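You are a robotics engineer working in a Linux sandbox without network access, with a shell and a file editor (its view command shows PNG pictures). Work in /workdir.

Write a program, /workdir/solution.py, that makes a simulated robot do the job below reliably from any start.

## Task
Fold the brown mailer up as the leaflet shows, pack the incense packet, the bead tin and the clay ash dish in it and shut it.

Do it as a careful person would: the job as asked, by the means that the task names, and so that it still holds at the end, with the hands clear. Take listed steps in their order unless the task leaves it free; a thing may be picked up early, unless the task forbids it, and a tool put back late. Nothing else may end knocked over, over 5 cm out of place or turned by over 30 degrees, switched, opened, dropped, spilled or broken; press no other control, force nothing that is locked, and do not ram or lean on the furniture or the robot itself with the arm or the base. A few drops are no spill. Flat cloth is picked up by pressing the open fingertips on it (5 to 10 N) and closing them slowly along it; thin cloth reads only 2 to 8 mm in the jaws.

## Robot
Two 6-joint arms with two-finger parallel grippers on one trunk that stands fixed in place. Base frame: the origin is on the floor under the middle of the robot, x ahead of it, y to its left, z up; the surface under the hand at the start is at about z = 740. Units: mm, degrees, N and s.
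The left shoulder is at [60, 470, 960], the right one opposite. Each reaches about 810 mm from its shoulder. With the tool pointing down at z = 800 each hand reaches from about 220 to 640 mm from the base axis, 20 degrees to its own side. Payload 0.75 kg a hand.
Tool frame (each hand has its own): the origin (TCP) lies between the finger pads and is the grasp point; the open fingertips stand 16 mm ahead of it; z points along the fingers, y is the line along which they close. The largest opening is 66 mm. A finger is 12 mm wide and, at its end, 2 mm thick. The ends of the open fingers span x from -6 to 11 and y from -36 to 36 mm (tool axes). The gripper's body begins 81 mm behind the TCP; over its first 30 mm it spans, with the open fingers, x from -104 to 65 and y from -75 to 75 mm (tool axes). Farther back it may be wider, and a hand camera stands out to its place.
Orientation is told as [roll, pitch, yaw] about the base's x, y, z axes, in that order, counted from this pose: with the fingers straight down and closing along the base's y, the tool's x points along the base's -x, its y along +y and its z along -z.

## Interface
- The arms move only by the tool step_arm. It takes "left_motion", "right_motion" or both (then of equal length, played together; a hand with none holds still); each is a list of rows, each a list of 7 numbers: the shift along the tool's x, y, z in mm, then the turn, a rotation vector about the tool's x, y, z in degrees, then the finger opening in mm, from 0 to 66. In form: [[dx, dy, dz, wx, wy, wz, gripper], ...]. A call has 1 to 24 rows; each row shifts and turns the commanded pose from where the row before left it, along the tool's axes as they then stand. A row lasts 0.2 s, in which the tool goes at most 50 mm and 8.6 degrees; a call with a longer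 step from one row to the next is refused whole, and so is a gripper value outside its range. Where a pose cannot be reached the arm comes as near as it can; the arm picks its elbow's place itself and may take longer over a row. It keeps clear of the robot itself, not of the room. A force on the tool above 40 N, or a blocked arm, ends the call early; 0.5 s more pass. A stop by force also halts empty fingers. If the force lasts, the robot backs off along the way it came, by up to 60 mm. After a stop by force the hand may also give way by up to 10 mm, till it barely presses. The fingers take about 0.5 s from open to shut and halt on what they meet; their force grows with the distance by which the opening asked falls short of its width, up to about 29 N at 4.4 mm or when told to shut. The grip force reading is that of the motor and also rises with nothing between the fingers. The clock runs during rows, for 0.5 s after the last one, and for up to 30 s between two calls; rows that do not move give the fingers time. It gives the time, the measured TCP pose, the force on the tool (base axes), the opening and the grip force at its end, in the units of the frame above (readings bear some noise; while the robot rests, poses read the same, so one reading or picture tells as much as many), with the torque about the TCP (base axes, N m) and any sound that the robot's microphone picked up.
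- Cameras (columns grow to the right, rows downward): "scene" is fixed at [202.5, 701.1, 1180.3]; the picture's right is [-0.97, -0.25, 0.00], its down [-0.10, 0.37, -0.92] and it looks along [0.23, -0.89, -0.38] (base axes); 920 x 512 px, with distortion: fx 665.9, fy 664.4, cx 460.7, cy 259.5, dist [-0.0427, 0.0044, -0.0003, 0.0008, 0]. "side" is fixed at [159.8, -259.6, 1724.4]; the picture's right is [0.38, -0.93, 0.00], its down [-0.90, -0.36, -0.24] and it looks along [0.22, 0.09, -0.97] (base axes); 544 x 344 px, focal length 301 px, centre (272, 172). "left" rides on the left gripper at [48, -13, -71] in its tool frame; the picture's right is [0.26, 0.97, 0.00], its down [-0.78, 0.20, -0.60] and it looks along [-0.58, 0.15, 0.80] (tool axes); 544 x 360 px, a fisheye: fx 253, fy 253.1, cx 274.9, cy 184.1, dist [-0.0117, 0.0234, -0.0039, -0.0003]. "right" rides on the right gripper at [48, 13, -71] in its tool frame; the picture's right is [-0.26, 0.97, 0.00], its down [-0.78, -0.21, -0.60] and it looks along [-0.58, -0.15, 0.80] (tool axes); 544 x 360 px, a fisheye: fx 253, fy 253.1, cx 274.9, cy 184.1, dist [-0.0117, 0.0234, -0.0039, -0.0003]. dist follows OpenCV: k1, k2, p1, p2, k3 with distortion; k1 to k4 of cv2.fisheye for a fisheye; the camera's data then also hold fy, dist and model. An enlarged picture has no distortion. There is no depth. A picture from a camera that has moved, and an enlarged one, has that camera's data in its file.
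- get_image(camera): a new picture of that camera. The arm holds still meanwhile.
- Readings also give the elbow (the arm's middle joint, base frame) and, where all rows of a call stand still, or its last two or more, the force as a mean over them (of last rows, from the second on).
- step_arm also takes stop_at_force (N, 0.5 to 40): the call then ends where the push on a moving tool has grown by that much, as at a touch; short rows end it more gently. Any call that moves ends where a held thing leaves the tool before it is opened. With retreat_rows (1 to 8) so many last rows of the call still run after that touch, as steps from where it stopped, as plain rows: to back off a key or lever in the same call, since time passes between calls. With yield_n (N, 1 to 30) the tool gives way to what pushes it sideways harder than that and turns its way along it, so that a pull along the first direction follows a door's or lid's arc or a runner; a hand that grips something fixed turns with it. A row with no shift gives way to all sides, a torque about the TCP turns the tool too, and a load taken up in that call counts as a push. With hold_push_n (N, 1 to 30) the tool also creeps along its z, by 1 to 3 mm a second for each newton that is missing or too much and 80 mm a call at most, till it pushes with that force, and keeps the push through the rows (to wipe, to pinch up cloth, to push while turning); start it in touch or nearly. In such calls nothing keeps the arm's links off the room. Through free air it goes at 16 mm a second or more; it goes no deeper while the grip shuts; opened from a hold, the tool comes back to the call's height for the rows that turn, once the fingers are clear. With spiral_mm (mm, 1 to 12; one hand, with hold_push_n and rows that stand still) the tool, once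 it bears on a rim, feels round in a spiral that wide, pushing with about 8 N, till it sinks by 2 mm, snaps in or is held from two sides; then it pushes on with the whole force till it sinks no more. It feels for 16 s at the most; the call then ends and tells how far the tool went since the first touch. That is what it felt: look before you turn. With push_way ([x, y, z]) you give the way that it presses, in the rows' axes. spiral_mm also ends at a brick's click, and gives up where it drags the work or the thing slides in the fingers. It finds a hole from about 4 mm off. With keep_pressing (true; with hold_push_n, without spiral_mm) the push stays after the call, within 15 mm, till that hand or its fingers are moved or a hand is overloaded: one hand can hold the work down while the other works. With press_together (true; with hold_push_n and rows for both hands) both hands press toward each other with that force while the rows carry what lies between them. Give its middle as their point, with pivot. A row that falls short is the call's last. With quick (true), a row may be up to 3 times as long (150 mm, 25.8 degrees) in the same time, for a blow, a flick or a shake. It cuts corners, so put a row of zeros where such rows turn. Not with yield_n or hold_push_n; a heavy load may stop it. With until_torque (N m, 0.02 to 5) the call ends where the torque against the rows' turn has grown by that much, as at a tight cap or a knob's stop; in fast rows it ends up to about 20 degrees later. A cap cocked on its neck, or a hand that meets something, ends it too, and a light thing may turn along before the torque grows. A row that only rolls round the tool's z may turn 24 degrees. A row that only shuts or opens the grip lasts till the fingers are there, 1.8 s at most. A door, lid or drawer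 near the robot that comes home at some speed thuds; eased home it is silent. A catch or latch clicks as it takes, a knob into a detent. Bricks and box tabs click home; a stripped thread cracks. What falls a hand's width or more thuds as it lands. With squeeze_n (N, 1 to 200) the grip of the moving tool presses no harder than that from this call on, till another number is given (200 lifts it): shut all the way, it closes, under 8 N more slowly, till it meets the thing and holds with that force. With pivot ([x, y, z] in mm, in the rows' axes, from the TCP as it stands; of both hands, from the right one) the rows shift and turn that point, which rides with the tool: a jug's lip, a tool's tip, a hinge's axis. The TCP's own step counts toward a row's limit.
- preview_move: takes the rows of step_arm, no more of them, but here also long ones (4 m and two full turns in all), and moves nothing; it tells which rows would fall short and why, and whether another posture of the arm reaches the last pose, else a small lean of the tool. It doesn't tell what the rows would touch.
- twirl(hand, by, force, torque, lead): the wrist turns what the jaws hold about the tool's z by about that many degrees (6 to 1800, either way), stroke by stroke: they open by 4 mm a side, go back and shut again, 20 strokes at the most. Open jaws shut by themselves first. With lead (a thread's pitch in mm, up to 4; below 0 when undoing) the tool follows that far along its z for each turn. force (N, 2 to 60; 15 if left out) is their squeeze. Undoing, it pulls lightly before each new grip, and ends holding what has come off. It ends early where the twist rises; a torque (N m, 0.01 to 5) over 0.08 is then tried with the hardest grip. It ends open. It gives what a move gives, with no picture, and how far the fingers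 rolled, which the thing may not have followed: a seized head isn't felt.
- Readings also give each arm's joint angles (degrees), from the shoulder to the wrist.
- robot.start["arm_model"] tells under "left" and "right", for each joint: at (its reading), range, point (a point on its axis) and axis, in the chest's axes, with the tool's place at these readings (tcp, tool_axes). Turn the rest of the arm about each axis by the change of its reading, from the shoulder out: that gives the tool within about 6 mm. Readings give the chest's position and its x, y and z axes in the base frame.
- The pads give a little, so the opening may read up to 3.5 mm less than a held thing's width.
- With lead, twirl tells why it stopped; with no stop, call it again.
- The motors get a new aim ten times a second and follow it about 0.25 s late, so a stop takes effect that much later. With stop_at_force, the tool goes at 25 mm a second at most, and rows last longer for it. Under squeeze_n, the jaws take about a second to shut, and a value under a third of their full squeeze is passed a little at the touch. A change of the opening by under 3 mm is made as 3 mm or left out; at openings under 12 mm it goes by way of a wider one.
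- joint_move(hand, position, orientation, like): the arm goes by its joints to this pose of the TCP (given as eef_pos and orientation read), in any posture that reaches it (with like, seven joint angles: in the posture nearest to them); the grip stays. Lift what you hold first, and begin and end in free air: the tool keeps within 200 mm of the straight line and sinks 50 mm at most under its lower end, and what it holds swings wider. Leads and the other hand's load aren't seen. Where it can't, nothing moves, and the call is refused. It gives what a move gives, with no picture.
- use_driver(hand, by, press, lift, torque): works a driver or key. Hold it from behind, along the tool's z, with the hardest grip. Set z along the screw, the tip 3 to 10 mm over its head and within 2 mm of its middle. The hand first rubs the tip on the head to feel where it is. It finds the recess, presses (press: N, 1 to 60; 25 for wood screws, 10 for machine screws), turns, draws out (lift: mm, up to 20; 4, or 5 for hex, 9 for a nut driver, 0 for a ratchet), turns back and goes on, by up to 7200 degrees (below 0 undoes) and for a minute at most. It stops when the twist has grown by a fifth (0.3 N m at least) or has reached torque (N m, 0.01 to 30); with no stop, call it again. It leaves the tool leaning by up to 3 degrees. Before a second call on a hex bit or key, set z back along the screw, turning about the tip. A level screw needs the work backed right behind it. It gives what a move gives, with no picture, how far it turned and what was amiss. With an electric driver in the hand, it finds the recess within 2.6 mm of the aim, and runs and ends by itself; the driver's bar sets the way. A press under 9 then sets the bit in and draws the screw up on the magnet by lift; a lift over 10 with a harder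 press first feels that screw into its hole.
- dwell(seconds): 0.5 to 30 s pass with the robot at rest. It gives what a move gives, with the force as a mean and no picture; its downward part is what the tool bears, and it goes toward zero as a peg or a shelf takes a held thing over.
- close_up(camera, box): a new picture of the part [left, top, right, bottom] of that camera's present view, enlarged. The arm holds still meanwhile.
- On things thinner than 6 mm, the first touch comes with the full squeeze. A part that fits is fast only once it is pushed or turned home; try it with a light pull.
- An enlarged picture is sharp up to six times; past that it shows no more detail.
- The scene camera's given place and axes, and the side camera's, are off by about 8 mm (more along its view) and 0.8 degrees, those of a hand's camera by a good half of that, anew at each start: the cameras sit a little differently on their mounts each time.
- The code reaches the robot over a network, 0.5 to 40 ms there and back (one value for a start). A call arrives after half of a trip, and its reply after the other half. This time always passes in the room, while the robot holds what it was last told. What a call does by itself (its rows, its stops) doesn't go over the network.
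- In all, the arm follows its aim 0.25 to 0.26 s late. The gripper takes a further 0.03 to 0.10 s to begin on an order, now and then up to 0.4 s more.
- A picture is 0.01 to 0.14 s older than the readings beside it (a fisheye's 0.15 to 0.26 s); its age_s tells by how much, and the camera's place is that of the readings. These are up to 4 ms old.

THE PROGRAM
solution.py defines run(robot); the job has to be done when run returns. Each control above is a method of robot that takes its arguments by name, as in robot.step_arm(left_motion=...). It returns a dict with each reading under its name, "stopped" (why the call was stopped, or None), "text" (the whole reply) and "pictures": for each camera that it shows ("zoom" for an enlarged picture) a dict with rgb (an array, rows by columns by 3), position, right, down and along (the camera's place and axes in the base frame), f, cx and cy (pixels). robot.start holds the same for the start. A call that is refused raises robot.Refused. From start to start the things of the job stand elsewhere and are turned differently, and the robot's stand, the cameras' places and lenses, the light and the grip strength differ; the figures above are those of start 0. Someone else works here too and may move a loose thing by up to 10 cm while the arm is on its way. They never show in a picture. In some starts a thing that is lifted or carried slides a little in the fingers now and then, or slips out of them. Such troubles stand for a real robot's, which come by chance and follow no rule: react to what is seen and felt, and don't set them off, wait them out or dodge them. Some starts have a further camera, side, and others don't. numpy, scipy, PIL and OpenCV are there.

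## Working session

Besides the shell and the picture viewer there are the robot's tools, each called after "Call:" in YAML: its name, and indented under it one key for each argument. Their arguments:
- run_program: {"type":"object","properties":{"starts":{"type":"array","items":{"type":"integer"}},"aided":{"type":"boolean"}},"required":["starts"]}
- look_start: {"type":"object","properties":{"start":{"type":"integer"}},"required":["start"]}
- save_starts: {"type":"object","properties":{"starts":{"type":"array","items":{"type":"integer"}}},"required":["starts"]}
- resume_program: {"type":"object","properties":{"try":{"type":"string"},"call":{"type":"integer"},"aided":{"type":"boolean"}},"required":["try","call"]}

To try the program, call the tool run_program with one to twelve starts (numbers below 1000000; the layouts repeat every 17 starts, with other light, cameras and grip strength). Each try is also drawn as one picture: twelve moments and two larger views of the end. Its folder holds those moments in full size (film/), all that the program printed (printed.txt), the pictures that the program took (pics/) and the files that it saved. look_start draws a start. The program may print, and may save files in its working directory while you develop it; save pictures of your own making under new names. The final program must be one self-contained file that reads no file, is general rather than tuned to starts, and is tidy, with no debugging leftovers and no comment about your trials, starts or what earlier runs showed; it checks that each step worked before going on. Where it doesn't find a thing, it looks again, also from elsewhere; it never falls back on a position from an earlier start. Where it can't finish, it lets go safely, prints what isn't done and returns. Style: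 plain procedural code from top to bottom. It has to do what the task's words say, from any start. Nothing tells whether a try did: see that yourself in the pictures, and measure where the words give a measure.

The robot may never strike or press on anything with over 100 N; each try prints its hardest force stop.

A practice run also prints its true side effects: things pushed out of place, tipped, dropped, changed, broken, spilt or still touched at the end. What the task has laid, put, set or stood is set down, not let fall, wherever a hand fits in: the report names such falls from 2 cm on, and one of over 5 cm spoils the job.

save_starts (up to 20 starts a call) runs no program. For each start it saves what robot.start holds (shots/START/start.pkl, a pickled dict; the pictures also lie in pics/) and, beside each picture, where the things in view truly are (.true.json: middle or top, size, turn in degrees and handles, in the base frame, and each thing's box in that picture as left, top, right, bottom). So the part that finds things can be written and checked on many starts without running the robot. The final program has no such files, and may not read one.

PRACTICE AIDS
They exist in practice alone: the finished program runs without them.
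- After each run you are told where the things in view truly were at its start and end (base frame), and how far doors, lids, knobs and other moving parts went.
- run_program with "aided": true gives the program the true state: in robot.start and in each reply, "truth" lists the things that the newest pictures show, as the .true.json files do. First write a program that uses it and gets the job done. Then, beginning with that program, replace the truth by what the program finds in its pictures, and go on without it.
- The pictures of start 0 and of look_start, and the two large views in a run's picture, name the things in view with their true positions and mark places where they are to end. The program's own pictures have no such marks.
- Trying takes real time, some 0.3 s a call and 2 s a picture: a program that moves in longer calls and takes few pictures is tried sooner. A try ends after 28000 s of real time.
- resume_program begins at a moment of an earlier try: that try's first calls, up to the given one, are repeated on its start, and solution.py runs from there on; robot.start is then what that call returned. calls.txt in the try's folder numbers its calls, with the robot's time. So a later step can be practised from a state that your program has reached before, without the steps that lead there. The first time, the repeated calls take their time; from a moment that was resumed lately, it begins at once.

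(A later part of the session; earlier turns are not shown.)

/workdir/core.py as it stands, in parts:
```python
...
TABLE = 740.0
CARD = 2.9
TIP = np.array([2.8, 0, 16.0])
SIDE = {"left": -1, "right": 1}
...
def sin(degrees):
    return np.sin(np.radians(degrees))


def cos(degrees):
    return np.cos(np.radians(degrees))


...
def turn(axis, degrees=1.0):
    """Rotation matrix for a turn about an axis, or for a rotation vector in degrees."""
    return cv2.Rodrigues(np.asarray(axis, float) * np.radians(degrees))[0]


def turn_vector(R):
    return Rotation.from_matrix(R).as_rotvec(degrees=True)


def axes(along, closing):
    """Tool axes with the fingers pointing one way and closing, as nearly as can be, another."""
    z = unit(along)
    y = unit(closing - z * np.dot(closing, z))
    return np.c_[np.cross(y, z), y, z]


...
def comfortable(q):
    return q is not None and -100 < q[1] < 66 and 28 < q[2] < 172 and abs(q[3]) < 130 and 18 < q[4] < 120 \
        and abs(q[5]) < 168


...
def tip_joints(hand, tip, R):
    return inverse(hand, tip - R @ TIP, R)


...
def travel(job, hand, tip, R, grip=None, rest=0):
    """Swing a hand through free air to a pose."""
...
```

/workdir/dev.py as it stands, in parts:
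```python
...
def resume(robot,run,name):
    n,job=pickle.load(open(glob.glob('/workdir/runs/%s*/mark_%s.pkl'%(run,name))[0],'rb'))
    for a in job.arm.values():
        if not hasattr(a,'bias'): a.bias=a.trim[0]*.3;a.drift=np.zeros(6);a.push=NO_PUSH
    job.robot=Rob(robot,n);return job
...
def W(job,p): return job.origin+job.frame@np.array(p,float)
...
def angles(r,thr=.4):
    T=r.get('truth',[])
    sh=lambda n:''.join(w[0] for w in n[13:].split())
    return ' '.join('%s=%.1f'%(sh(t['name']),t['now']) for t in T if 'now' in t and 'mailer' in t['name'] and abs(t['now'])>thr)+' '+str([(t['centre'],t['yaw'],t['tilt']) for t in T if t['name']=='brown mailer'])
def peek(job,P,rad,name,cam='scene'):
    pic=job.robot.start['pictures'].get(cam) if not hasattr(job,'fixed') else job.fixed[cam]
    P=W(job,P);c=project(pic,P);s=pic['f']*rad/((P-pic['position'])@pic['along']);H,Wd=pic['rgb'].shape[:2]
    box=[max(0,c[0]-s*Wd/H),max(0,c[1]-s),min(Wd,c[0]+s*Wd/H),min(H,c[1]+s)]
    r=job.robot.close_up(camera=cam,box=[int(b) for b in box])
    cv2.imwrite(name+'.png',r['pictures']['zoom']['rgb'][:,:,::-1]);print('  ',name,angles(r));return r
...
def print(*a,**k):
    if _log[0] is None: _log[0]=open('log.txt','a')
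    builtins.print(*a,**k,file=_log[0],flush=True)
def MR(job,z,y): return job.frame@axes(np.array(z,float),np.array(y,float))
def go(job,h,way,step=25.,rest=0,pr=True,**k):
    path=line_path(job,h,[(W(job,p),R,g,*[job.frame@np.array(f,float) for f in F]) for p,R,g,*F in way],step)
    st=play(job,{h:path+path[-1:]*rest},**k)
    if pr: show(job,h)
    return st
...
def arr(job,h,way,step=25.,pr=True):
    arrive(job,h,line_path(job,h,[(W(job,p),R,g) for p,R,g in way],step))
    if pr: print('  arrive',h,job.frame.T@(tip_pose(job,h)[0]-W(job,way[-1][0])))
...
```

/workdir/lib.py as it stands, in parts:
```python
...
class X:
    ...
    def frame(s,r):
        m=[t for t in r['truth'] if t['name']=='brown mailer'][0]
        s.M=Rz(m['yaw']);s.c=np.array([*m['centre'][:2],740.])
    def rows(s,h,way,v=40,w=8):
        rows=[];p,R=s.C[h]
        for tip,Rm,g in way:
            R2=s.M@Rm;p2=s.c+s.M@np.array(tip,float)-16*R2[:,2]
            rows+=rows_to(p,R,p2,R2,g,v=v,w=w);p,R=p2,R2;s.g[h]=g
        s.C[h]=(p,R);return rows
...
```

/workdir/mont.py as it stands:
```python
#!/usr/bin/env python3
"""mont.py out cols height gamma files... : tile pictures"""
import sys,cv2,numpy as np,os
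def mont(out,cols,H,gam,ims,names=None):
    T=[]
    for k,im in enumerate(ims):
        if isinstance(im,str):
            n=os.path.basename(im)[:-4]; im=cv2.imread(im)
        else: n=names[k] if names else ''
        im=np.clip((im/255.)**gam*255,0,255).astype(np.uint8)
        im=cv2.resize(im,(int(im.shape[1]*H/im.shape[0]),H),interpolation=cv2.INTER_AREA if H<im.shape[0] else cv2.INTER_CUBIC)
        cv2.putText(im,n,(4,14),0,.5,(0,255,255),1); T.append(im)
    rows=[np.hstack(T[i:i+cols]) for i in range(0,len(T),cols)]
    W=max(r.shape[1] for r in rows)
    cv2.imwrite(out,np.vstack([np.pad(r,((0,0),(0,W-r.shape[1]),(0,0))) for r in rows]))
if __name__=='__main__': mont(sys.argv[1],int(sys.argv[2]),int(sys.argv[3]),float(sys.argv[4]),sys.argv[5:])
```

View /workdir/start0/pics/000_scene.png

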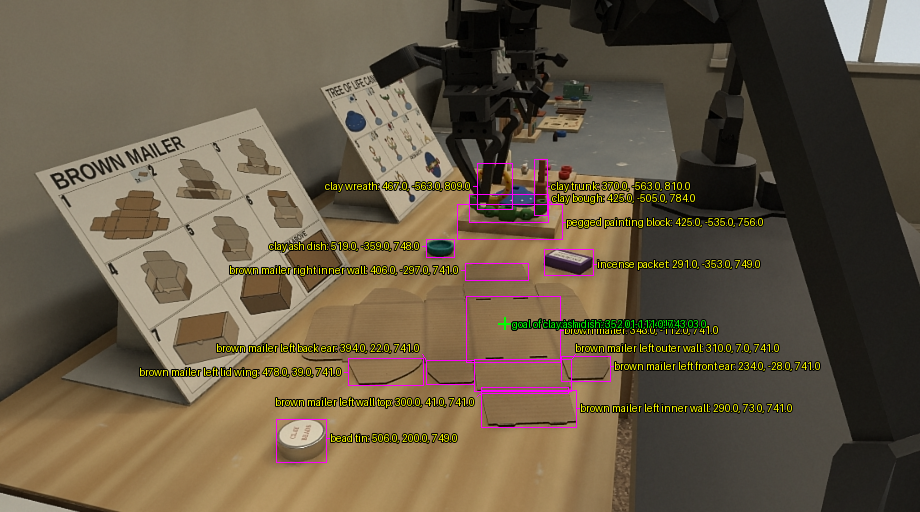

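```bash
cd /workdir && ls runs/020_start13 runs/020_start13/pics | head -60; ls pics; cat runs/020_start13/log.txt | tail -50
```

```text
runs/020_start13:
calls.txt
film
film.png
log.txt
o0.png
o12.png
o24.png
o36.png
o48.png
p0.png
p2.png
p3.png
p4.png
p5.png
p6.png
p7.png
pics
printed.txt
q3.png
q4.png
q5.png
q6.png
q7.png
solution.py
trace.pkl

runs/020_start13/pics:
059_zoom.json
059_zoom.png
061_zoom.json
061_zoom.png
063_zoom.json
063_zoom.png
065_zoom.json
065_zoom.png
067_zoom.json
067_zoom.png
070_zoom.json
070_zoom.png
072_zoom.json
072_zoom.png
081_zoom.json
081_zoom.png
084_zoom.json
084_zoom.png
086_zoom.json
086_zoom.png
088_zoom.json
088_zoom.png
091_zoom.json
091_zoom.png
093_zoom.json
093_zoom.png
095_zoom.json
095_zoom.png
098_zoom.json
098_zoom.png
100_zoom.json
100_zoom.png
 l aim [-30.  85.   3.] at [-30.5  85.    3.2] rot 0.4 F [ 3.7  1.8 15. ] g 0.0 25.6
  arrive right [-0.4 -0.5 -3.2]
 r aim [120.2  80.    3.5] at [121.   81.5   4. ] rot 0.4 F [ 0.7  0.1 10.9] g 49.9 0.1
 r aim [114.2  80.    3.5] at [112.7  80.6   3.8] rot 0.5 F [ 8.7 -6.3  5.6] g 50.9 2.7
   p0  [([334.0, 12.0, 742.0], -72.0, 0)]
 r aim [114.7  80.    3.5] at [112.5  80.5   3.9] rot 0.5 F [3.8 5.1 2.5] g 50.9 2.9
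   o0  [([334.0, 12.0, 742.0], -72.0, 0)]
 r aim [113.7  80.   13.8] at [112.4  79.9   9. ] rot 0.2 F [ 3.1  3.4 -1.9] g 50.9 2.4
   o12 rbe=5.8 [([334.0, 12.0, 742.0], -72.0, 0)]
 r aim [110.5  80.   23.6] at [111.7  79.7  15.5] rot 0.2 F [ 4.3  1.7 -2.4] g 50.6 2.1
   o24 rbe=13.5 [([333.0, 12.0, 742.0], -72.0, 0)]
 r aim [105.3  80.   32.6] at [86.4 66.5 23.9] rot 1.9 F [-1.5 -0.6 -1.6] g 49.9 0.0
   o36 rbe=3.7 [([333.0, 12.0, 742.0], -72.0, 0)]
 r aim [98.4 80.  40.3] at [85.3 69.1 32.3] rot 1.3 F [ 0.9  0.  -1.7] g 49.9 0.0
   o48 rbe=3.7 [([333.0, 12.0, 742.0], -72.0, 0)]
 r aim [112.1  80.   57. ] at [111.1  78.5  52.3] rot 0.5 F [-1.8  5.  -1.6] g 49.9 0.0
   p2 rbe=3.7 [([333.0, 12.0, 742.0], -72.0, 0)]
 r aim [160.  80.  40.] at [161.7  80.1  39.2] rot 0.5 F [-0.8  1.6  1.4] g 0.0 25.9
  arrive right [-0.1  2.1  0.2]
 r aim [130.  80.   2.] at [137.9  79.8   2. ] rot 0.7 F [ 3.9 -6.2  1.7] g 0.0 25.8
 r aim [112.5  80.   32.4] at [127.6  80.8  29. ] rot 1.3 F [ 5.4 -4.2  0.3] g 0.0 26.0
   p3 rbe=38.8 [([334.0, 12.0, 742.0], -72.0, 0)]
 r aim [128.1  80.    4.2] at [136.1  81.2   4.7] rot 0.9 F [ 3.2 -3.7  1.9] g 0.0 25.7
   q3 rbe=12.5 [([334.0, 13.0, 742.0], -72.0, 0)]
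 r aim [94.  80.  39.5] at [98.3 81.3 40.2] rot 0.4 F [ 1.5 -3.6  0.9] g 0.0 25.8
   p4 rbe=78.5 [([334.0, 13.0, 742.0], -72.0, 0)]
 r aim [121.7  80.   22.9] at [122.   79.4  22.5] rot 0.2 F [-0.4  0.7  1.7] g 0.0 25.8
   q4 rbe=45.1 [([334.0, 13.0, 742.0], -72.0, 0)]
 r aim [80.8 80.  38.6] at [85.2 81.4 36.8] rot 0.6 F [ 2.8 -4.4  1.2] g 0.0 25.9
   p5 rbe=98.1 [([334.0, 13.0, 742.0], -72.0, 0)]
 r aim [112.5  80.   32.4] at [111.8  78.   29.9] rot 0.5 F [-0.9  1.6  0.7] g 0.0 25.6
   q5 rbe=59.8 [([334.0, 13.0, 742.0], -72.0, 0)]
 r aim [68.6 80.  33.2] at [72.7 82.  31.8] rot 0.4 F [ 2.6 -4.9  2.4] g 0.0 25.7
   p6 rbe=120.3 [([334.0, 13.0, 742.0], -72.0, 0)]
 r aim [100.5  80.   38.2] at [101.5  78.2  34.4] rot 0.9 F [-1.6  4.7 -2.3] g 0.0 25.8
   q6 rbe=73.1 [([334.0, 13.0, 742.0], -72.0, 0)]
 r aim [57.3 80.  21.2] at [60.4 81.4 22.1] rot 0.6 F [ 2.1 -3.6  0.7] g 0.0 26.4
   p7 rbe=146.3 [([334.0, 13.0, 742.0], -72.0, 0)]
 r aim [84.  80.  39.2] at [85.9 77.2 33.9] rot 0.6 F [-1.4  5.1 -2.2] g 0.0 25.7
   q7 rbe=97.4 [([334.0, 13.0, 742.0], -72.0, 0)]
```

```bash
cd /workdir && python3 - <<'E'
import json,glob
for n in range(17):
    T={}
    for f in glob.glob(f'shots/{n}/pics/*.true.json'):
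        d=json.load(open(f))
        d=d if isinstance(d,list) else d.get('things',d)
        for t in d: T[t['name']]=t
    g=lambda k:[int(v) for v in T[k].get('centre',T[k].get('middle'))[:2]] if k in T else None
    kit=[(k[:14],g(k)) for k in T if 'mailer' not in k and k not in('bead tin','incense packet','clay ash dish') and ('block' in k or 'leaf' in k or 'bough' in k)]
    print(n,g('brown mailer'),T['brown mailer']['yaw'],'tin',g('bead tin'),'pk',g('incense packet'),T.get('incense packet',{}).get('yaw'),'dish',g('clay ash dish'),kit)
print(T['incense packet']);print(T['brown mailer'])
E
cat runs/020_start13/printed.txt | tail -20
```

```text
0 [348, -112] -73.0 tin [506, 200] pk [291, -353] -23.0 dish [519, -359] [('clay bough', [425, -505]), ('pegged paintin', [425, -535])]
1 [376, -113] -66.0 tin [515, 221] pk [413, -413] -134.0 dish [558, -275] [('clay bough', [475, -505])]
2 [361, 95] -79.0 tin [434, 375] pk [426, -223] -178.0 dish [540, -129] []
3 [313, -116] -90.0 tin [448, 181] pk [515, -301] 11.0 dish [577, -416] [('clay bough', [475, -505]), ('pegged paintin', [475, -535])]
4 [373, -67] -77.0 tin [567, 291] pk [321, -357] 145.0 dish [567, -237] []
5 [373, -81] -129.0 tin [345, 230] pk [365, -324] 22.0 dish [496, -353] []
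6 [374, -122] -125.0 tin [441, 177] pk [333, -414] 148.0 dish [485, -408] []
7 [368, -8] -124.0 tin [280, 260] pk [346, -419] 144.0 dish [388, -319] [('clay bough', [425, -505])]
8 [361, -25] -110.0 tin [547, 171] pk [405, -299] -31.0 dish [541, -300] [('clay bough', [475, -455])]
9 [321, -183] -74.0 tin [422, 132] pk [480, -411] -39.0 dish [571, -312] []
10 [380, -95] -115.0 tin [572, 183] pk [451, -367] 167.0 dish [429, -290] [('clay bough', [475, -455])]
11 [357, -81] -72.0 tin [443, 259] pk [496, -391] -144.0 dish [268, -304] [('clay bough', [425, -505])]
12 [357, -145] -97.0 tin [405, 168] pk [308, -463] -121.0 dish [497, -410] [('clay bough', [475, -555])]
13 [334, 12] -72.0 tin [446, 296] pk [500, -375] -170.0 dish [586, -210] []
14 [366, 60] -110.0 tin [435, 346] pk [389, -274] 97.0 dish [466, -223] [('clay bough', [425, -355])]
15 [342, -92] -92.0 tin [267, 169] pk [436, -360] 11.0 dish [425, -445] [('clay bough', [425, -555]), ('pegged paintin', [425, -585])]
16 [379, -41] -128.0 tin [403, 263] pk [375, -304] 80.0 dish [266, -305] []
{'name': 'incense packet', 'centre': [375.0, -304.0, 749.0], 'size': [70.0, 44.0, 18.0], 'yaw': 80.0, 'tilt': 0, 'foot_top_z': [740.0, 758.0], 'box': [0, 6, 69, 85]}
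{'name': 'brown mailer', 'centre': [379.0, -41.0, 741.0], 'size': [186.0, 108.0, 3.0], 'yaw': -128.0, 'tilt': 0, 'foot_top_z': [740.0, 743.0], 'box': [100, -36, 274, 139]}
```

```bash
cd /workdir && cat >> dev.py <<'E'
def truth_ang(job):
    return angles(job.robot.get_image(camera='scene'))
def pry(job,h,A,u,g,phi,press=14,sq=8,name=None,low=1.0):
    """A: pivot finger's place (2d), u: outward, g: opening"""
    u=np.array(u,float);w=np.cross(u,Z);A=np.array([A[0],A[1],CARD])
    d0=-np.degrees((CARD-low)/g)
    def pose(f,lift=0):
        v=u*cos(f)+Z*sin(f);zz=u*sin(f)-Z*cos(f)
        R=MR(job,zz,v);R2=MR(job,zz,-v)
        tip=A+v*g/2+Z*lift
        q1,q2=tip_joints(h,W(job,tip),R),tip_joints(h,W(job,tip),R2)
        return tip,(R if abs(q1[5])<abs(q2[5]) else R2)
    p,R=pose(d0,40);travel(job,h,W(job,p),R,g)
    p,R=pose(d0,6);arr(job,h,[(p,R,g)])
    p,R=pose(d0);go(job,h,[(p,R,g),(p,R,g,[0,0,-press])],step=5)
    if name: peek(job,p,45,name+'a')
    go(job,h,[(p,R,g-20,[0,0,-press])],rest=5,squeeze_n=sq)
    if name: peek(job,p,45,name+'b')
    for f0,f1 in zip(np.linspace(d0,phi,3),np.linspace(d0,phi,3)[1:]):
        go(job,h,[(*pose(f),g-20,[0,0,-press]) for f in np.linspace(f0,f1,4)[1:]],step=10)
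        if name: peek(job,p,45,name+'c%d'%f1)
    p1,R=pose(phi)
    go(job,h,[(p1,R,66),(p1,R,66),(p1-job.frame.T@R[:,2]*25+Z*10,R,66)],squeeze_n=200)
    if name: peek(job,p,45,name+'d')
    go(job,h,[(p+Z*110,pose(0)[1],66)],pr=False)
E
cat > solution.py <<'E'
import sys; sys.path.insert(0,'/workdir')
from dev import *
def run(robot):
    job=resume(robot,'010_start13','cal')
    pry(job,'left',[-86,80],-X,58,28,name='ear')
    pry(job,'left',[-162,0],-X,66,45,name='inner')
    pry(job,'left',[-50,-55.5],-Y,66,45,name='front')
E
```

```text
(no output)
```

Call:
resume_program:
  try: "010_start13"
  call: 35
  aided: true

```text
start 13: the program ran to its end; ended at 113 s after 48 calls; force stops 0; side effects: none; picture: runs/021_start13/film.png
truly, at the start (base frame, mm): brown mailer middle [334.0, 12.0, 741.0], turned -72.0 degrees; incense packet middle [500.0, -375.0, 749.0], turned -170.0 degrees; brown mailer inside top [338.0, 13.0, 743.0], turned -72.0 degrees; bead tin middle [446.0, 296.0, 749.0], turned -21.0 degrees; clay ash dish middle [586.0, -210.0, 748.0], turned 59.0 degrees; brown mailer left outer wall middle [295.0, 130.0, 741.0], turned to -0.0 degrees (shut 90.0, open 0.0); brown mailer left back ear middle [378.0, 146.0, 741.0], turned to 0.0 degrees (shut 90.0, open 0.0); brown mailer back wall middle [415.0, 39.0, 741.0], turned to -0.0 degrees (shut 90.0, open 0.0); brown mailer left wall top middle [284.0, 164.0, 741.0], turned to 0.0 degrees (shut 90.0, open 0.0); brown mailer left front ear middle [219.0, 93.0, 741.0], turned to -0.0 degrees (shut 90.0, open 0.0); brown mailer front wall middle [253.0, -15.0, 741.0], turned to 0.0 degrees (shut 90.0, open 0.0); brown mailer left inner wall middle [273.0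, 196.0, 741.0], turned to 0.0 degrees (shut 90.0, open 0.0); brown mailer left lid wing middle [462.0, 165.0, 741.0], turned to 0.0 degrees (shut 90.0, open 0.0); brown mailer lid middle [495.0, 65.0, 741.0], turned to -0.0 degrees (shut 90.0, open 0.0); brown mailer right back ear middle [450.0, -70.0, 741.0], turned to 0.0 degrees (shut 90.0, open 0.0); brown mailer right inner wall middle [395.0, -173.0, 741.0], turned to 0.0 degrees (shut 90.0, open 0.0)
truly, at the end (base frame, mm): brown mailer middle [337.0, 9.0, 742.0], turned -72.0 degrees; incense packet middle [500.0, -375.0, 749.0], turned -170.0 degrees; brown mailer inside top [341.0, 10.0, 743.0], turned -72.0 degrees; bead tin middle [446.0, 296.0, 749.0], turned -21.0 degrees; clay ash dish middle [586.0, -210.0, 748.0], turned 59.0 degrees; brown mailer front wall middle [256.0, -18.0, 742.0], turned to 0.0 degrees (shut 90.0, open 0.0); brown mailer left front ear middle [222.0, 91.0, 742.0], turned to 0.0 degrees (shut 90.0, open 0.0); brown mailer left outer wall middle [299.0, 127.0, 742.0], turned to -0.0 degrees (shut 90.0, open 0.0); brown mailer left wall top middle [288.0, 161.0, 742.0], turned to -0.2 degrees (shut 90.0, open 0.0); brown mailer left inner wall middle [278.0, 192.0, 750.0], turned to 16.6 degrees (shut 90.0, open 0.0); brown mailer right front ear middle [293.0, -126.0, 742.0], turned to 0.0 degrees (shut 90.0, open 0.0); brown mailer left back ear middle [382.0, 142.0, 746.0], turned to 10.8 degrees (shut 90.0, open 0.0); brown mailer back wall middle [419.0, 35.0, 742.0], turned to -0.0 degrees (shut 90.0, open 0.0); clay trunk middle [370.0, -513.0, 810.0], turned -90.0 degrees; brown mailer right outer wall middle [376.0, -110.0, 742.0], turned to 0.0 degrees (shut 90.0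, open 0.0); clay bough middle [425.0, -455.0, 784.0], turned 0.0 degrees
truly, parts that move: brown mailer left outer wall turns from 90 (shut) to 0 (open) degrees: -0 at the start, -0.1 to -0 on the way, -0 at the end; brown mailer left back ear turns from 90 (shut) to 0 (open) degrees: 0 at the start, 0 to 32.2 on the way, 10.8 at the end; brown mailer back wall turns from 90 (shut) to 0 (open) degrees: -0 at the start, -0 to -0 on the way, -0 at the end; brown mailer left wall top turns from 90 (shut) to 0 (open) degrees: 0 at the start, -0.4 to 2.5 on the way, -0.2 at the end; brown mailer left front ear turns from 90 (shut) to 0 (open) degrees: -0 at the start, -0 to -0 on the way, 0 at the end; brown mailer front wall turns from 90 (shut) to 0 (open) degrees: 0 at the start, 0 to 0 on the way, 0 at the end; brown mailer left inner wall turns from 90 (shut) to 0 (open) degrees: 0 at the start, 0 to 44.3 on the way, 16.6 at the end; brown mailer left lid wing turns from 90 (shut) to 0 (open) degrees: 0 at the start, 0 to 0.2 on the way, 0.1 at the end
```

```bash
cd /workdir/runs/021_start13 && cat log.txt && python3 ../../mont.py ../../a.png 5 200 0.8 eara.png earb.png earc13.png earc28.png eard.png innera.png innerb.png innerc21.png innerc45.png innerd.png fronta.png frontb.png frontc21.png frontc45.png frontd.png
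```

```text
  arrive left [-0.4 -0.8 -2.2]
 l aim [-115.   80.    2.] at [-114.7   79.4    1.7] rot 0.5 F [-3.3 -1.3 11.1] g 57.9 0.1
   eara  [([334.0, 12.0, 742.0], -72.0, 0)]
 l aim [-115.   80.    2.] at [-113.6   79.5    1.7] rot 0.5 F [-1.3 -1.7 12.1] g 54.7 8.5
   earb  [([334.0, 12.0, 742.0], -72.0, 0)]
 l aim [-114.2   80.     9.5] at [-112.8   79.4    9.3] rot 0.5 F [-2.8 -1.3 11.7] g 54.1 5.5
   earc13 lbe=16.4 [([334.0, 12.0, 742.0], -72.0, 0)]
 l aim [-111.6   80.    16.5] at [-111.4   79.2   15.5] rot 0.2 F [-5.5 -2.2 14. ] g 50.6 4.9
   earc28 lbe=32.2 [([334.0, 12.0, 742.0], -72.0, 0)]
 l aim [-99.9  80.   48.6] at [-99.1  79.9  48.2] rot 0.2 F [ 0.8 -0.7 -1.9] g 65.6 0.0
   eard lbe=10.8 [([337.0, 6.0, 742.0], -72.0, 0)]
  arrive left [ 0.5 -1.1 -0.7]
 l aim [-195.    0.    2.] at [-195.9   -0.9    1.3] rot 0.5 F [ 1.1  0.8 11.2] g 65.9 0.9
   innera lbe=10.8 [([337.0, 6.0, 742.0], -72.0, 0)]
 l aim [-195.    0.    2.] at [-195.4   -0.4    1.2] rot 0.6 F [ 1.3 -0.9 11.6] g 56.3 7.9
   innerb liw=0.5 lbe=10.8 [([336.0, 10.0, 742.0], -72.0, 0)]
 l aim [-192.7   -0.    15.1] at [-192.4   -0.6   14.4] rot 0.6 F [-3.3 -0.9 13. ] g 56.0 7.3
   innerc21 liw=20.8 lwt=2.3 lbe=10.8 [([337.0, 10.0, 742.0], -72.0, 0)]
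 l aim [-185.3   -0.    26.2] at [-184.6   -0.6   24.9] rot 0.4 F [-6.5 -1.4 13.6] g 56.0 6.3
   innerc45 liw=44.3 lwt=2.5 lbe=10.8 [([337.0, 10.0, 742.0], -72.0, 0)]
 l aim [-167.7    0.    53.9] at [-164.8    1.8   53.9] rot 0.5 F [ 0.7 -0.5 -1.4] g 65.9 0.1
   innerd liw=16.6 lbe=10.8 [([337.0, 9.0, 742.0], -72.0, 0)]
  arrive left [-2.1  2.2 33.5]
 l aim [-50.  -88.5   2. ] at [-55.1 -86.7  41.8] rot 1.3 F [ 3.7  1.5 -0.4] g 65.9 0.2
   fronta liw=16.6 lbe=10.8 [([337.0, 9.0, 742.0], -72.0, 0)]
 l aim [-50.  -88.5   2. ] at [-56.6 -87.3  40.2] rot 1.2 F [ 3.1  0.8 -1.2] g 45.1 0.1
   frontb liw=16.6 lbe=10.8 [([337.0, 9.0, 742.0], -72.0, 0)]
 l aim [-50.  -86.2  15.1] at [-57.7 -79.8  71.1] rot 3.1 F [-2.8 -0.5  0.5] g 45.1 0.1
   frontc21 liw=16.6 lbe=10.8 [([337.0, 9.0, 742.0], -72.0, 0)]
 l aim [-50.  -78.8  26.2] at [-56.4 -71.1  84.5] rot 3.8 F [-2.8 -1.5  0.6] g 45.1 0.0
   frontc45 liw=16.6 lbe=10.8 [([337.0, 9.0, 742.0], -72.0, 0)]
 l aim [-50.  -61.2  53.9] at [-45.8 -57.6 126.1] rot 4.4 F [ 0.6 -0.9 -2.5] g 65.9 0.1
   frontd lbe=10.8 liw=16.6 [([337.0, 9.0, 742.0], -72.0, 0)]
```

View /workdir/a.png

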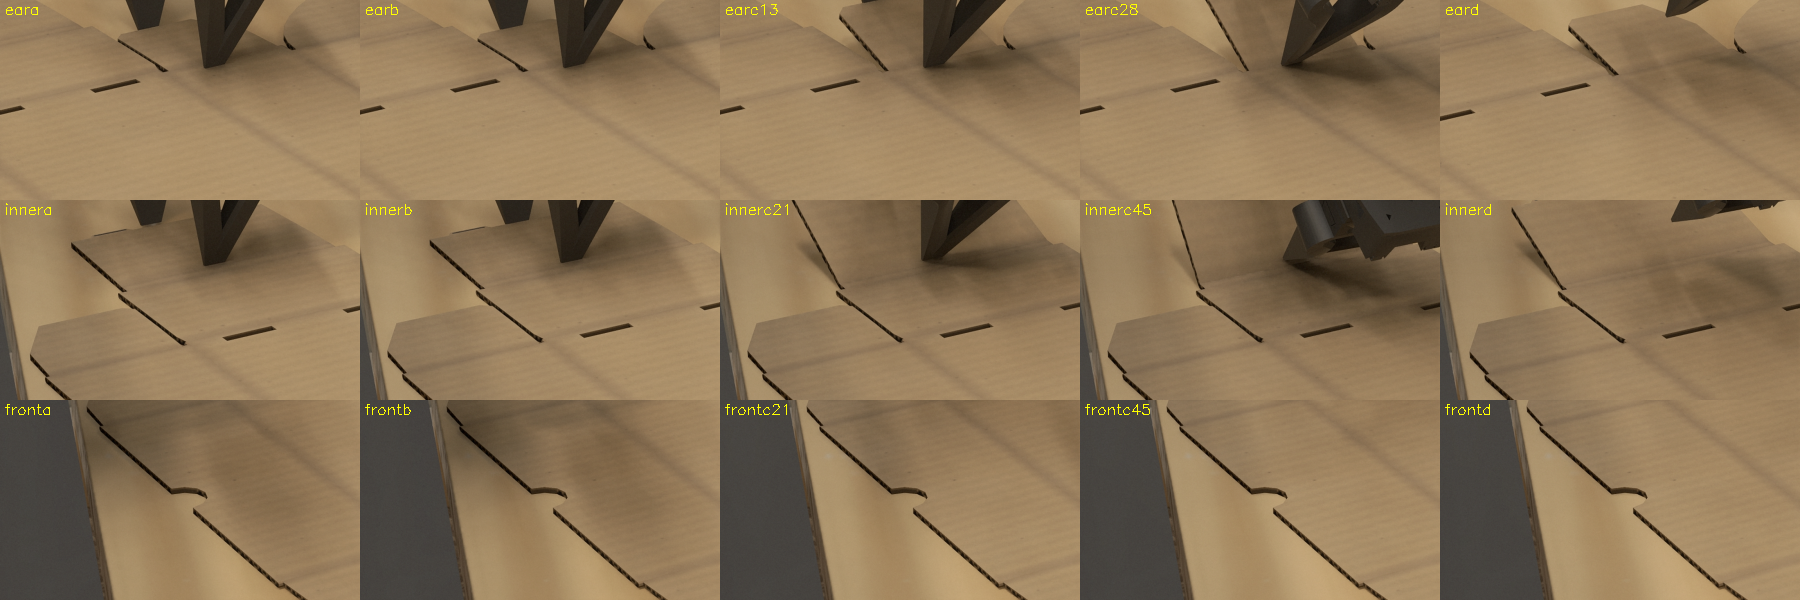

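```bash
cd /workdir && grep -n "" runs/021_start13/calls.txt | sed -n 66,76p | cut -c1-300; cat >> dev.py <<'E'
def preview(job,h,stations):
    p0,R0=job.arm[h].sent;rows=[]
    for tip,R,g in stations:
        p=tip-R@TIP
        rows.append([*map(float,R0.T@(p-p0)),*map(float,turn_vector(R0.T@R)),float(g)]);p0,R0=p,R
    return job.robot.preview_move(**{h+'_motion':rows})
E
cat > solution.py <<'E'
import sys; sys.path.insert(0,'/workdir')
from dev import *
def run(robot):
    job=resume(robot,'010_start13','cal')
    for nm,R,g in (('closing x',axes(-Z,X),66),('closing -x',axes(-Z,-X),66),('cam near',axes(-Z,Y),66),('closing x lean away 15',axes([-sin(15),0,-cos(15)],X),66)):
      for y in (50,150):
        st=[(np.array([340,y,900.]),R,g)]+[(np.array([x,y,742.]),R,g) for x in range(340,190,-10)]
        r=preview(job,'left',st);print(nm,y,r['text'][:900]);print([k for k in r])
E
```

```text
66:66 93.0 s close_up
67:67 95.1 s step_arm
68:68 98.2 s step_arm
69:69 99.0 s step_arm
70:70 99.7 s step_arm
71:71 100.4 s step_arm
72:72 101.1 s step_arm
73:73 102.6 s step_arm
74:74 102.7 s close_up
75:75 105.4 s step_arm
76:76 105.4 s close_up
```

Call:
resume_program:
  try: "010_start13"
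  call: 35

```text
start 13: the program ran to its end; ended at 54 s after 8 calls; force stops 0; side effects: none; picture: runs/022_start13/film.png
truly, at the start (base frame, mm): brown mailer middle [334.0, 12.0, 741.0], turned -72.0 degrees; incense packet middle [500.0, -375.0, 749.0], turned -170.0 degrees; brown mailer inside top [338.0, 13.0, 743.0], turned -72.0 degrees; bead tin middle [446.0, 296.0, 749.0], turned -21.0 degrees; clay ash dish middle [586.0, -210.0, 748.0], turned 59.0 degrees; brown mailer left outer wall middle [295.0, 130.0, 741.0], turned to -0.0 degrees (shut 90.0, open 0.0); brown mailer left back ear middle [378.0, 146.0, 741.0], turned to 0.0 degrees (shut 90.0, open 0.0); brown mailer back wall middle [415.0, 39.0, 741.0], turned to -0.0 degrees (shut 90.0, open 0.0); brown mailer left wall top middle [284.0, 164.0, 741.0], turned to 0.0 degrees (shut 90.0, open 0.0); brown mailer left front ear middle [219.0, 93.0, 741.0], turned to -0.0 degrees (shut 90.0, open 0.0); brown mailer front wall middle [253.0, -15.0, 741.0], turned to 0.0 degrees (shut 90.0, open 0.0); brown mailer left inner wall middle [273.0, 196.0, 741.0], turned to 0.0 degrees (shut 90.0, open 0.0); brown mailer left lid wing middle [462.0, 165.0, 741.0], turned to 0.0 degrees (shut 90.0, open 0.0); brown mailer lid middle [495.0, 65.0, 741.0], turned to -0.0 degrees (shut 90.0, open 0.0); brown mailer right back ear middle [450.0, -70.0, 741.0], turned to 0.0 degrees (shut 90.0, open 0.0); brown mailer right inner wall middle [395.0, -173.0, 741.0], turned to 0.0 degrees (shut 90.0, open 0.0)
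truly, at the end (base frame, mm): brown mailer middle [334.0, 12.0, 741.0], turned -72.0 degrees; incense packet middle [500.0, -375.0, 749.0], turned -170.0 degrees; brown mailer inside top [338.0, 13.0, 743.0], turned -72.0 degrees; bead tin middle [446.0, 296.0, 749.0], turned -21.0 degrees; clay ash dish middle [586.0, -210.0, 748.0], turned 59.0 degrees; clay trunk middle [370.0, -513.0, 810.0], turned -90.0 degrees; clay bough middle [425.0, -455.0, 784.0], turned 0.0 degrees; brown mailer left inner wall middle [273.0, 196.0, 741.0], turned to 0.0 degrees (shut 90.0, open 0.0); brown mailer left wall top middle [284.0, 164.0, 741.0], turned to 0.0 degrees (shut 90.0, open 0.0); brown mailer right inner wall middle [395.0, -173.0, 741.0], turned to 0.0 degrees (shut 90.0, open 0.0); clay wreath middle [467.0, -513.0, 809.0], turned 0.0 degrees; pegged painting block middle [425.0, -485.0, 756.0], turned -90.0 degrees; brown mailer left outer wall middle [295.0, 130.0, 741.0], turned to -0.0 degrees (shut 90.0, open 0.0); brown mailer left back ear middle [378.0, 146.0, 741.0], turned to 0.0 degrees (shut 90.0, open 0.0); brown mailer right front ear middle [290.0, -123.0, 741.0], turned to -0.0 degrees (shut 90.0, open 0.0); brown mailer right wall top middle [384.0, -140.0, 741.0], turned to 0.0 degrees (shut 90.0, open 0.0)
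truly, parts that move: brown mailer left outer wall turns from 90 (shut) to 0 (open) degrees: -0 at the start, -0 to -0 on the way, -0 at the end; brown mailer left back ear turns from 90 (shut) to 0 (open) degrees: 0 at the start, 0 to 0 on the way, 0 at the end; brown mailer back wall turns from 90 (shut) to 0 (open) degrees: -0 at the start, -0 to -0 on the way, -0 at the end; brown mailer left wall top turns from 90 (shut) to 0 (open) degrees: 0 at the start, 0 to 0 on the way, 0 at the end; brown mailer left front ear turns from 90 (shut) to 0 (open) degrees: -0 at the start, -0 to -0 on the way, -0 at the end; brown mailer front wall turns from 90 (shut) to 0 (open) degrees: 0 at the start, 0 to 0 on the way, 0 at the end; brown mailer left inner wall turns from 90 (shut) to 0 (open) degrees: 0 at the start, 0 to 0 on the way, 0 at the end; brown mailer left lid wing turns from 90 (shut) to 0 (open) degrees: 0 at the start, 0 to 0 on the way, 0 at the end
```

```bash
cd /workdir && cat runs/022_start13/log.txt
```

```text
closing x 50 left hand would fall short: row 13, 14, 15, 16 (row 13: the arm would meet the robot's body; short by 5.0 mm and 0.0 degrees; no clear posture reaches the last pose from here)
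['stopped', 'text', 'left hand would fall short', 'pictures']
closing x 150 left hand would fall short: row 13, 14, 15, 16 (row 13: the arm would meet the robot's body; short by 5.0 mm and 0.0 degrees; no clear posture reaches the last pose from here)
['stopped', 'text', 'left hand would fall short', 'pictures']
closing -x 50 left hand would fall short: row 13, 14, 15, 16 (row 13: the arm would meet the robot's body; short by 5.0 mm and 0.0 degrees; no clear posture reaches the last pose from here)
['stopped', 'text', 'left hand would fall short', 'pictures']
closing -x 150 left hand would fall short: row 13, 14, 15, 16 (row 13: the arm would meet the robot's body; short by 5.0 mm and 0.0 degrees; no clear posture reaches the last pose from here)
['stopped', 'text', 'left hand would fall short', 'pictures']
cam near 50 every row is in reach
['stopped', 'text', 'every row is in reach', 'pictures']
cam near 150 left hand would fall short: row 14, 15, 16 (row 14: the arm would meet the robot's body; short by 6.0 mm and 0.0 degrees; no clear posture reaches the last pose from here; it does with the tool turned by [-11.0, 11.0, 0.0] degrees about the base axes)
['stopped', 'text', 'left hand would fall short', 'pictures']
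closing x lean away 15 50 left hand would fall short: row 15, 16 (row 15: the arm would meet the robot's body; short by 7.0 mm and 0.0 degrees; no clear posture reaches the last pose from here)
['stopped', 'text', 'left hand would fall short', 'pictures']
closing x lean away 15 150 left hand would fall short: row 15, 16 (row 15: the arm would meet the robot's body; short by 7.0 mm and 0.0 degrees; no clear posture reaches the last pose from here)
['stopped', 'text', 'left hand would fall short', 'pictures']
```

```bash
cd /workdir && cat > box.py <<'E'
from core import *

# ---------------------------------------------------------------- the mailer

def mirrored(half):
    return half + [(-x, y) for x, y in half[::-1] if x]


def mailer_panels():
    """Each panel's parent, a point on its crease, the way it lies from there, and its outline on the flat blank."""
    panels = {"base": (None, (0, 0), (0, 0), mirrored([(93.2, -54), (93.2, 54)])),
              "front": ("base", (0, -54), (0, -1), mirrored([(0, -106), (8, -109), (11, -117), (90, -117), (90, -54)])),
              "back": ("base", (0, 54), (0, 1), mirrored([(90, 54), (90, 117)])),
              "lid": ("back", (0, 117), (0, 1), mirrored([(82, 117), (82, 222)])),
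              "flap": ("lid", (0, 222), (0, 1), mirrored([(77.5, 222), (77.5, 256), (75.5, 265), (71, 272),
                                                          (64, 276.4), (55.5, 277.8)]))}
    ear = [(90, 56.2), (135.3, 56.2), (139.5, 60), (139.5, 99.4), (114.6, 113.1), (90, 115.3)]
    for hand, s in SIDE.items():
        for name, parent, x, outline in (
                ("front ear", "front", 90, [(x, -y) for x, y in ear[::-1]]), ("back ear", "back", 90, ear),
                ("outer", "base", 93.2, [(93.2, -55.3), (156.2, -55.3), (156.2, 55.3), (93.2, 55.3)]),
                ("top", hand + " outer", 156.2, [(156.2, -51.3), (163.2, -51.3), (163.2, 51.3), (156.2, 51.3)]),
                ("inner", hand + " top", 163.2, [(163.2, -51.3), (223.4, -48.4), (223.4, 48.4), (163.2, 51.3)]),
                ("wing", "lid", 82, [(82, 120), (101.6, 125.4), (109.4, 130.7), (135.9, 163.2), (135.9, 195.3),
                                     (82, 214.3)])):
            panels[hand + " " + name] = (parent, (s * x, 0), (s, 0), [(s * x, y) for x, y in outline[::s]])
    return panels


PANELS = mailer_panels()


def panel_poses(angles):
    """For each panel the turn and shift that take its mid-plane from the flat blank into the mailer's frame."""
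    poses = {"base": (np.eye(3), CARD / 2 * Z)}
    for name, (parent, point, out, _) in PANELS.items():
        if parent:
            (R, p), point, fold = poses[parent], np.r_[point, 0.0], turn([out[1], -out[0], 0], angles.get(name, 0))
            poses[name] = (R @ fold, p + R @ (point - fold @ point))
    return poses
E
cat > clear.py <<'E'
"""offline clearance of the hand against the mailer (mailer frame)"""
from box import *
def frustum(a,b,n=12):
    # a,b: (d,x0,x1,y0,y1)
    P=[]
    for t in np.linspace(0,1,n):
        d,x0,x1,y0,y1=np.array(a)*(1-t)+np.array(b)*t
        for u in np.linspace(0,1,max(3,int((x1-x0)/4))):
            P+=[(x0+(x1-x0)*u,y0,-d),(x0+(x1-x0)*u,y1,-d)]
        for u in np.linspace(0,1,max(2,int((y1-y0)/4))):
            P+=[(x0,y0+(y1-y0)*u,-d),(x1,y0+(y1-y0)*u,-d)]
    return np.array(P)
FING=np.r_[frustum((0,-5.5,5.5,0,2),(62,-28,28,0,31),25),frustum((62,-28,28,0,31),(91,-28,28,0,31),8)]
def hand_points(g,s=1):
    return {'f+':FING+[0,g/2,0],'f-':FING*[1,-1,1]-[0,g/2,0],'rail':frustum((91,-22,18,-75,75),(116,-22,18,-75,75),7),
      'body':frustum((116,-35,35,-35,35),(250,-40,40,-40,40),25),'cam':frustum((86,20,63,-25+13*s,25+13*s),(115,20,63,-25+13*s,25+13*s),7),
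      'dummy':frustum((106,-117,-20,-25,25),(151,-117,-20,-25,25),10)}
def poly_dist(P,poly):
    poly=np.array(poly,float);a=poly;b=np.roll(poly,-1,0);d=b-a
    w=P[:,None,:2]-a;t=np.clip((w*d).sum(2)/(d*d).sum(1),0,1);e=np.linalg.norm(w-t[...,None]*d,axis=2).min(1)
    c=((a[:,1]>P[:,None,1])!=(b[:,1]>P[:,None,1]))&(P[:,None,0]<a[:,0]+(P[:,None,1]-a[:,1])*d[:,0]/np.where(d[:,1]==0,1e-9,d[:,1]))
    ins=c.sum(1)%2==1
    return np.where(ins,-e,e)
def clearance(tip,R,g,angles,s=1,lim=8,skip=6):
    out=[];poses=panel_poses(angles)
    for part,P in hand_points(g,s).items():
        P=P[-P[:,2]>=skip];Wd=P@R.T+tip
        if Wd[:,2].min()<lim and part[0]!='f' or Wd[:,2].min()<0: out.append('%s/table %.0f'%(part,Wd[:,2].min()))
        for n,(Rp,p) in poses.items():
            L=(Wd-p)@Rp;e=poly_dist(L,PANELS[n][3]);d=np.hypot(np.maximum(e,0),np.maximum(np.abs(L[:,2])-1.45,0))
            k=d.argmin()
            if d[k]<lim and not (abs(Rp[2,2])>.999 and p[2]<2 and d[k]>1):
                near=(np.abs(L[:,2])<3)&(e<0)
                out.append('%s/%s %.0f(d%.0f)'%(part,n,e[near].min() if near.any() else d[k],-P[k,2]))
    return out
def joints_for(h,tip,R,c=(360,30)):
    F=turn(Z,-90);q=tip_joints(h,np.array([*c,TABLE])+F@tip,F@R)
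    return None if q is None else np.round(q).astype(int), comfortable(q)
E
python3 - <<'E'
import sys;sys.path.insert(0,'/workdir')
from clear import *
s=-1;w=1
print('spatula back')
for th in (0,15,30,45,60,75,90,105,120,140):
    er=np.array([0,w*cos(th),sin(th)]);en=np.array([0,-w*sin(th),cos(th)]);t2=min(th,90)
    tau=62-7*(t2/90)**2
    z=np.array([-s*sin(tau),0,-cos(tau)]);n=np.array([0,-w*sin(t2),cos(t2)])
    R=axes(z,n);R=R if R[1,0]-R[2,0]*-1<0 else axes(z,-n)
    up=R[:,1]*np.sign(R[:,1]@n)
    B=np.array([s*80,54*w,1.45])+42*er-1.45*en+(1.8*Z if th==0 else 0)
    tip=B+33*up
    ear=max(10,np.degrees(np.arcsin(-z@en)))
    print(th,joints_for('left',tip,R),clearance(tip,R,66,{'back':th,'left back ear':ear+3},s))
print('H')
for P,tilt,yaw,cl in (((50,-20,3),40,0,X),((50,-20,3),40,15,X),((50,-20,3),45,25,X),((125,0,3),30,0,X),((140,10,3),30,0,X)):
    z=np.array([-sin(tilt)*cos(yaw),sin(tilt)*sin(yaw),-cos(tilt)]);R=axes(z,turn(Z,-yaw)@-X)
    for th in (90,100,110,120,140):
        print(P,tilt,yaw,th,joints_for('right',np.array(P),R),clearance(np.array(P),R,0,{'back':th},1))
E
```

```text
spatula back
0 (array([ 25,  48,  96,  92,  53, -48]), np.True_) ['f+/back -1(d8)', 'f+/left back ear -22(d39)', 'rail/table 7']
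15 (array([ 26,  46,  99,  93,  53, -66]), np.True_) ['f+/back -4(d8)', 'f+/left back ear -23(d28)']
30 (array([ 26,  43, 102,  93,  52, -83]), np.True_) ['f+/back -5(d8)', 'f+/left back ear -23(d16)', 'f+/left wing 7(d34)']
45 (array([  27,   41,  106,   94,   51, -100]), np.True_) ['f+/back -6(d8)', 'f+/left back ear -20(d8)', 'f+/left wing 2(d39)']
60 (array([  28,   39,  109,   95,   49, -115]), np.True_) ['f+/back -7(d8)', 'f+/lid 8(d16)', 'f+/left back ear -19(d8)', 'f+/left wing -3(d31)']
75 (array([  29,   37,  112,   95,   48, -130]), np.True_) ['f+/back -8(d8)', 'f+/lid 6(d16)', 'f+/left back ear -17(d8)', 'f+/left wing -7(d39)']
90 (array([  30,   35,  115,   95,   46, -143]), np.True_) ['f+/back -8(d8)', 'f+/lid 5(d16)', 'f+/left back ear -6(d13)', 'f+/left wing -11(d26)', 'rail/left wing 6(d91)', 'dummy/left wing 6(d106)']
105 (array([  31,   35,  117,   98,   45, -145]), np.True_) ['f+/back -2(d8)', 'f+/lid 7(d16)', 'f+/left back ear -6(d8)', 'f+/left wing 7(d23)', 'rail/left wing 6(d91)']
120 (array([  32,   35,  119,  100,   45, -148]), np.True_) ['f+/back -2(d8)', 'f+/left back ear -6(d8)', 'rail/left wing 6(d91)']
140 (array([  33,   35,  121,  104,   45, -151]), np.True_) ['f+/back 1(d8)', 'f+/left back ear -6(d8)', 'f-/left wing -23(d54)']
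H
(50, -20, 3) 40 0 90 (array([ 48,  41, 102,  80,  26, -23]), np.True_) ['dummy/right wing -22(d106)']
(50, -20, 3) 40 0 100 (array([ 48,  41, 102,  80,  26, -23]), np.True_) ['dummy/right wing -23(d106)']
(50, -20, 3) 40 0 110 (array([ 48,  41, 102,  80,  26, -23]), np.True_) ['rail/lid -18(d116)', 'rail/right wing 4(d116)', 'body/right wing -26(d116)', 'dummy/right wing -27(d106)']
(50, -20, 3) 40 0 120 (array([ 48,  41, 102,  80,  26, -23]), np.True_) ['f+/lid -11(d74)', 'f+/right wing -16(d83)', 'f-/right wing 3(d91)', 'rail/lid -30(d91)', 'rail/flap 7(d116)', 'rail/right wing -22(d91)', 'body/right wing -18(d116)', 'dummy/right wing -22(d106)']
(50, -20, 3) 40 0 140 (array([ 48,  41, 102,  80,  26, -23]), np.True_) ['f+/back 2(d49)', 'f+/lid -20(d39)', 'f+/right back ear 6(d57)', 'f+/right wing -24(d54)', 'f-/back -0(d54)', 'f-/lid -0(d49)', 'f-/right back ear -2(d59)', 'f-/right wing -24(d54)', 'rail/right wing -26(d91)', 'body/right wing -4(d116)', 'cam/lid -6(d86)', 'cam/right wing -26(d86)']
(50, -20, 3) 40 15 90 (array([ 52,  39, 108, 105,  15, -33]), np.False_) ['dummy/right wing -6(d111)']
(50, -20, 3) 40 15 100 (array([ 52,  39, 108, 105,  15, -33]), np.False_) ['dummy/right wing -10(d106)']
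(50, -20, 3) 40 15 110 (array([ 52,  39, 108, 105,  15, -33]), np.False_) ['rail/lid 5(d116)', 'body/right wing 5(d144)', 'dummy/right wing -18(d106)']
(50, -20, 3) 40 15 120 (array([ 52,  39, 108, 105,  15, -33]), np.False_) ['f+/lid 5(d79)', 'f+/right wing -9(d91)', 'rail/lid -29(d91)', 'rail/flap 6(d116)', 'rail/right wing -23(d99)', 'body/right wing -20(d116)', 'dummy/right wing -26(d111)']
(50, -20, 3) 40 15 140 (array([ 52,  39, 108, 105,  15, -33]), np.False_) ['f+/lid -18(d41)', 'f+/right wing -24(d54)', 'f-/right wing -24(d59)', 'rail/lid 1(d91)', 'rail/right wing -16(d91)', 'body/right wing 6(d116)', 'cam/lid -16(d86)', 'cam/flap -1(d110)', 'cam/right wing -14(d91)', 'dummy/right wing 5(d106)']
(50, -20, 3) 45 25 90 (array([ 55,  39, 112, 155,  17, -73]), np.False_) []
(50, -20, 3) 45 25 100 (array([ 55,  39, 112, 155,  17, -73]), np.False_) []
(50, -20, 3) 45 25 110 (array([ 55,  39, 112, 155,  17, -73]), np.False_) ['dummy/right wing 2(d106)']
(50, -20, 3) 45 25 120 (array([ 55,  39, 112, 155,  17, -73]), np.False_) ['rail/lid -18(d91)', 'rail/right wing -14(d95)', 'body/right wing -15(d133)', 'dummy/right wing -12(d106)']
(50, -20, 3) 45 25 140 (array([ 55,  39, 112, 155,  17, -73]), np.False_) ['f+/lid -11(d46)', 'f+/right wing -15(d54)', 'f-/right wing -10(d83)', 'rail/lid -5(d91)', 'rail/right wing -14(d91)', 'body/lid 5(d116)', 'body/right wing 6(d116)', 'cam/lid -12(d86)', 'cam/flap 3(d110)', 'cam/right wing -7(d105)', 'dummy/right wing -8(d106)']
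(125, 0, 3) 30 0 90 (array([ 41,  36, 107,  55,  27,  -7]), np.True_) []
(125, 0, 3) 30 0 100 (array([ 41,  36, 107,  55,  27,  -7]), np.True_) ['rail/right wing 6(d116)']
(125, 0, 3) 30 0 110 (array([ 41,  36, 107,  55,  27,  -7]), np.True_) ['rail/right wing -24(d95)']
(125, 0, 3) 30 0 120 (array([ 41,  36, 107,  55,  27,  -7]), np.True_) ['f+/right back ear 6(d41)', 'f+/right wing 6(d87)', 'rail/right wing -15(d91)']
(125, 0, 3) 30 0 140 (array([ 41,  36, 107,  55,  27,  -7]), np.True_) ['f+/right back ear -3(d26)', 'f+/right wing -5(d59)', 'f-/right back ear 2(d31)', 'cam/right wing 3(d86)']
(140, 10, 3) 30 0 90 (array([ 39,  35, 108,  56,  28,  -9]), np.True_) []
(140, 10, 3) 30 0 100 (array([ 39,  35, 108,  56,  28,  -9]), np.True_) ['rail/right wing -15(d91)']
(140, 10, 3) 30 0 110 (array([ 39,  35, 108,  56,  28,  -9]), np.True_) ['rail/right wing -15(d91)']
(140, 10, 3) 30 0 120 (array([ 39,  35, 108,  56,  28,  -9]), np.True_) ['f+/right back ear 3(d34)', 'rail/right wing -5(d91)']
(140, 10, 3) 30 0 140 (array([ 39,  35, 108,  56,  28,  -9]), np.True_) ['f+/right back ear 1(d21)']
```

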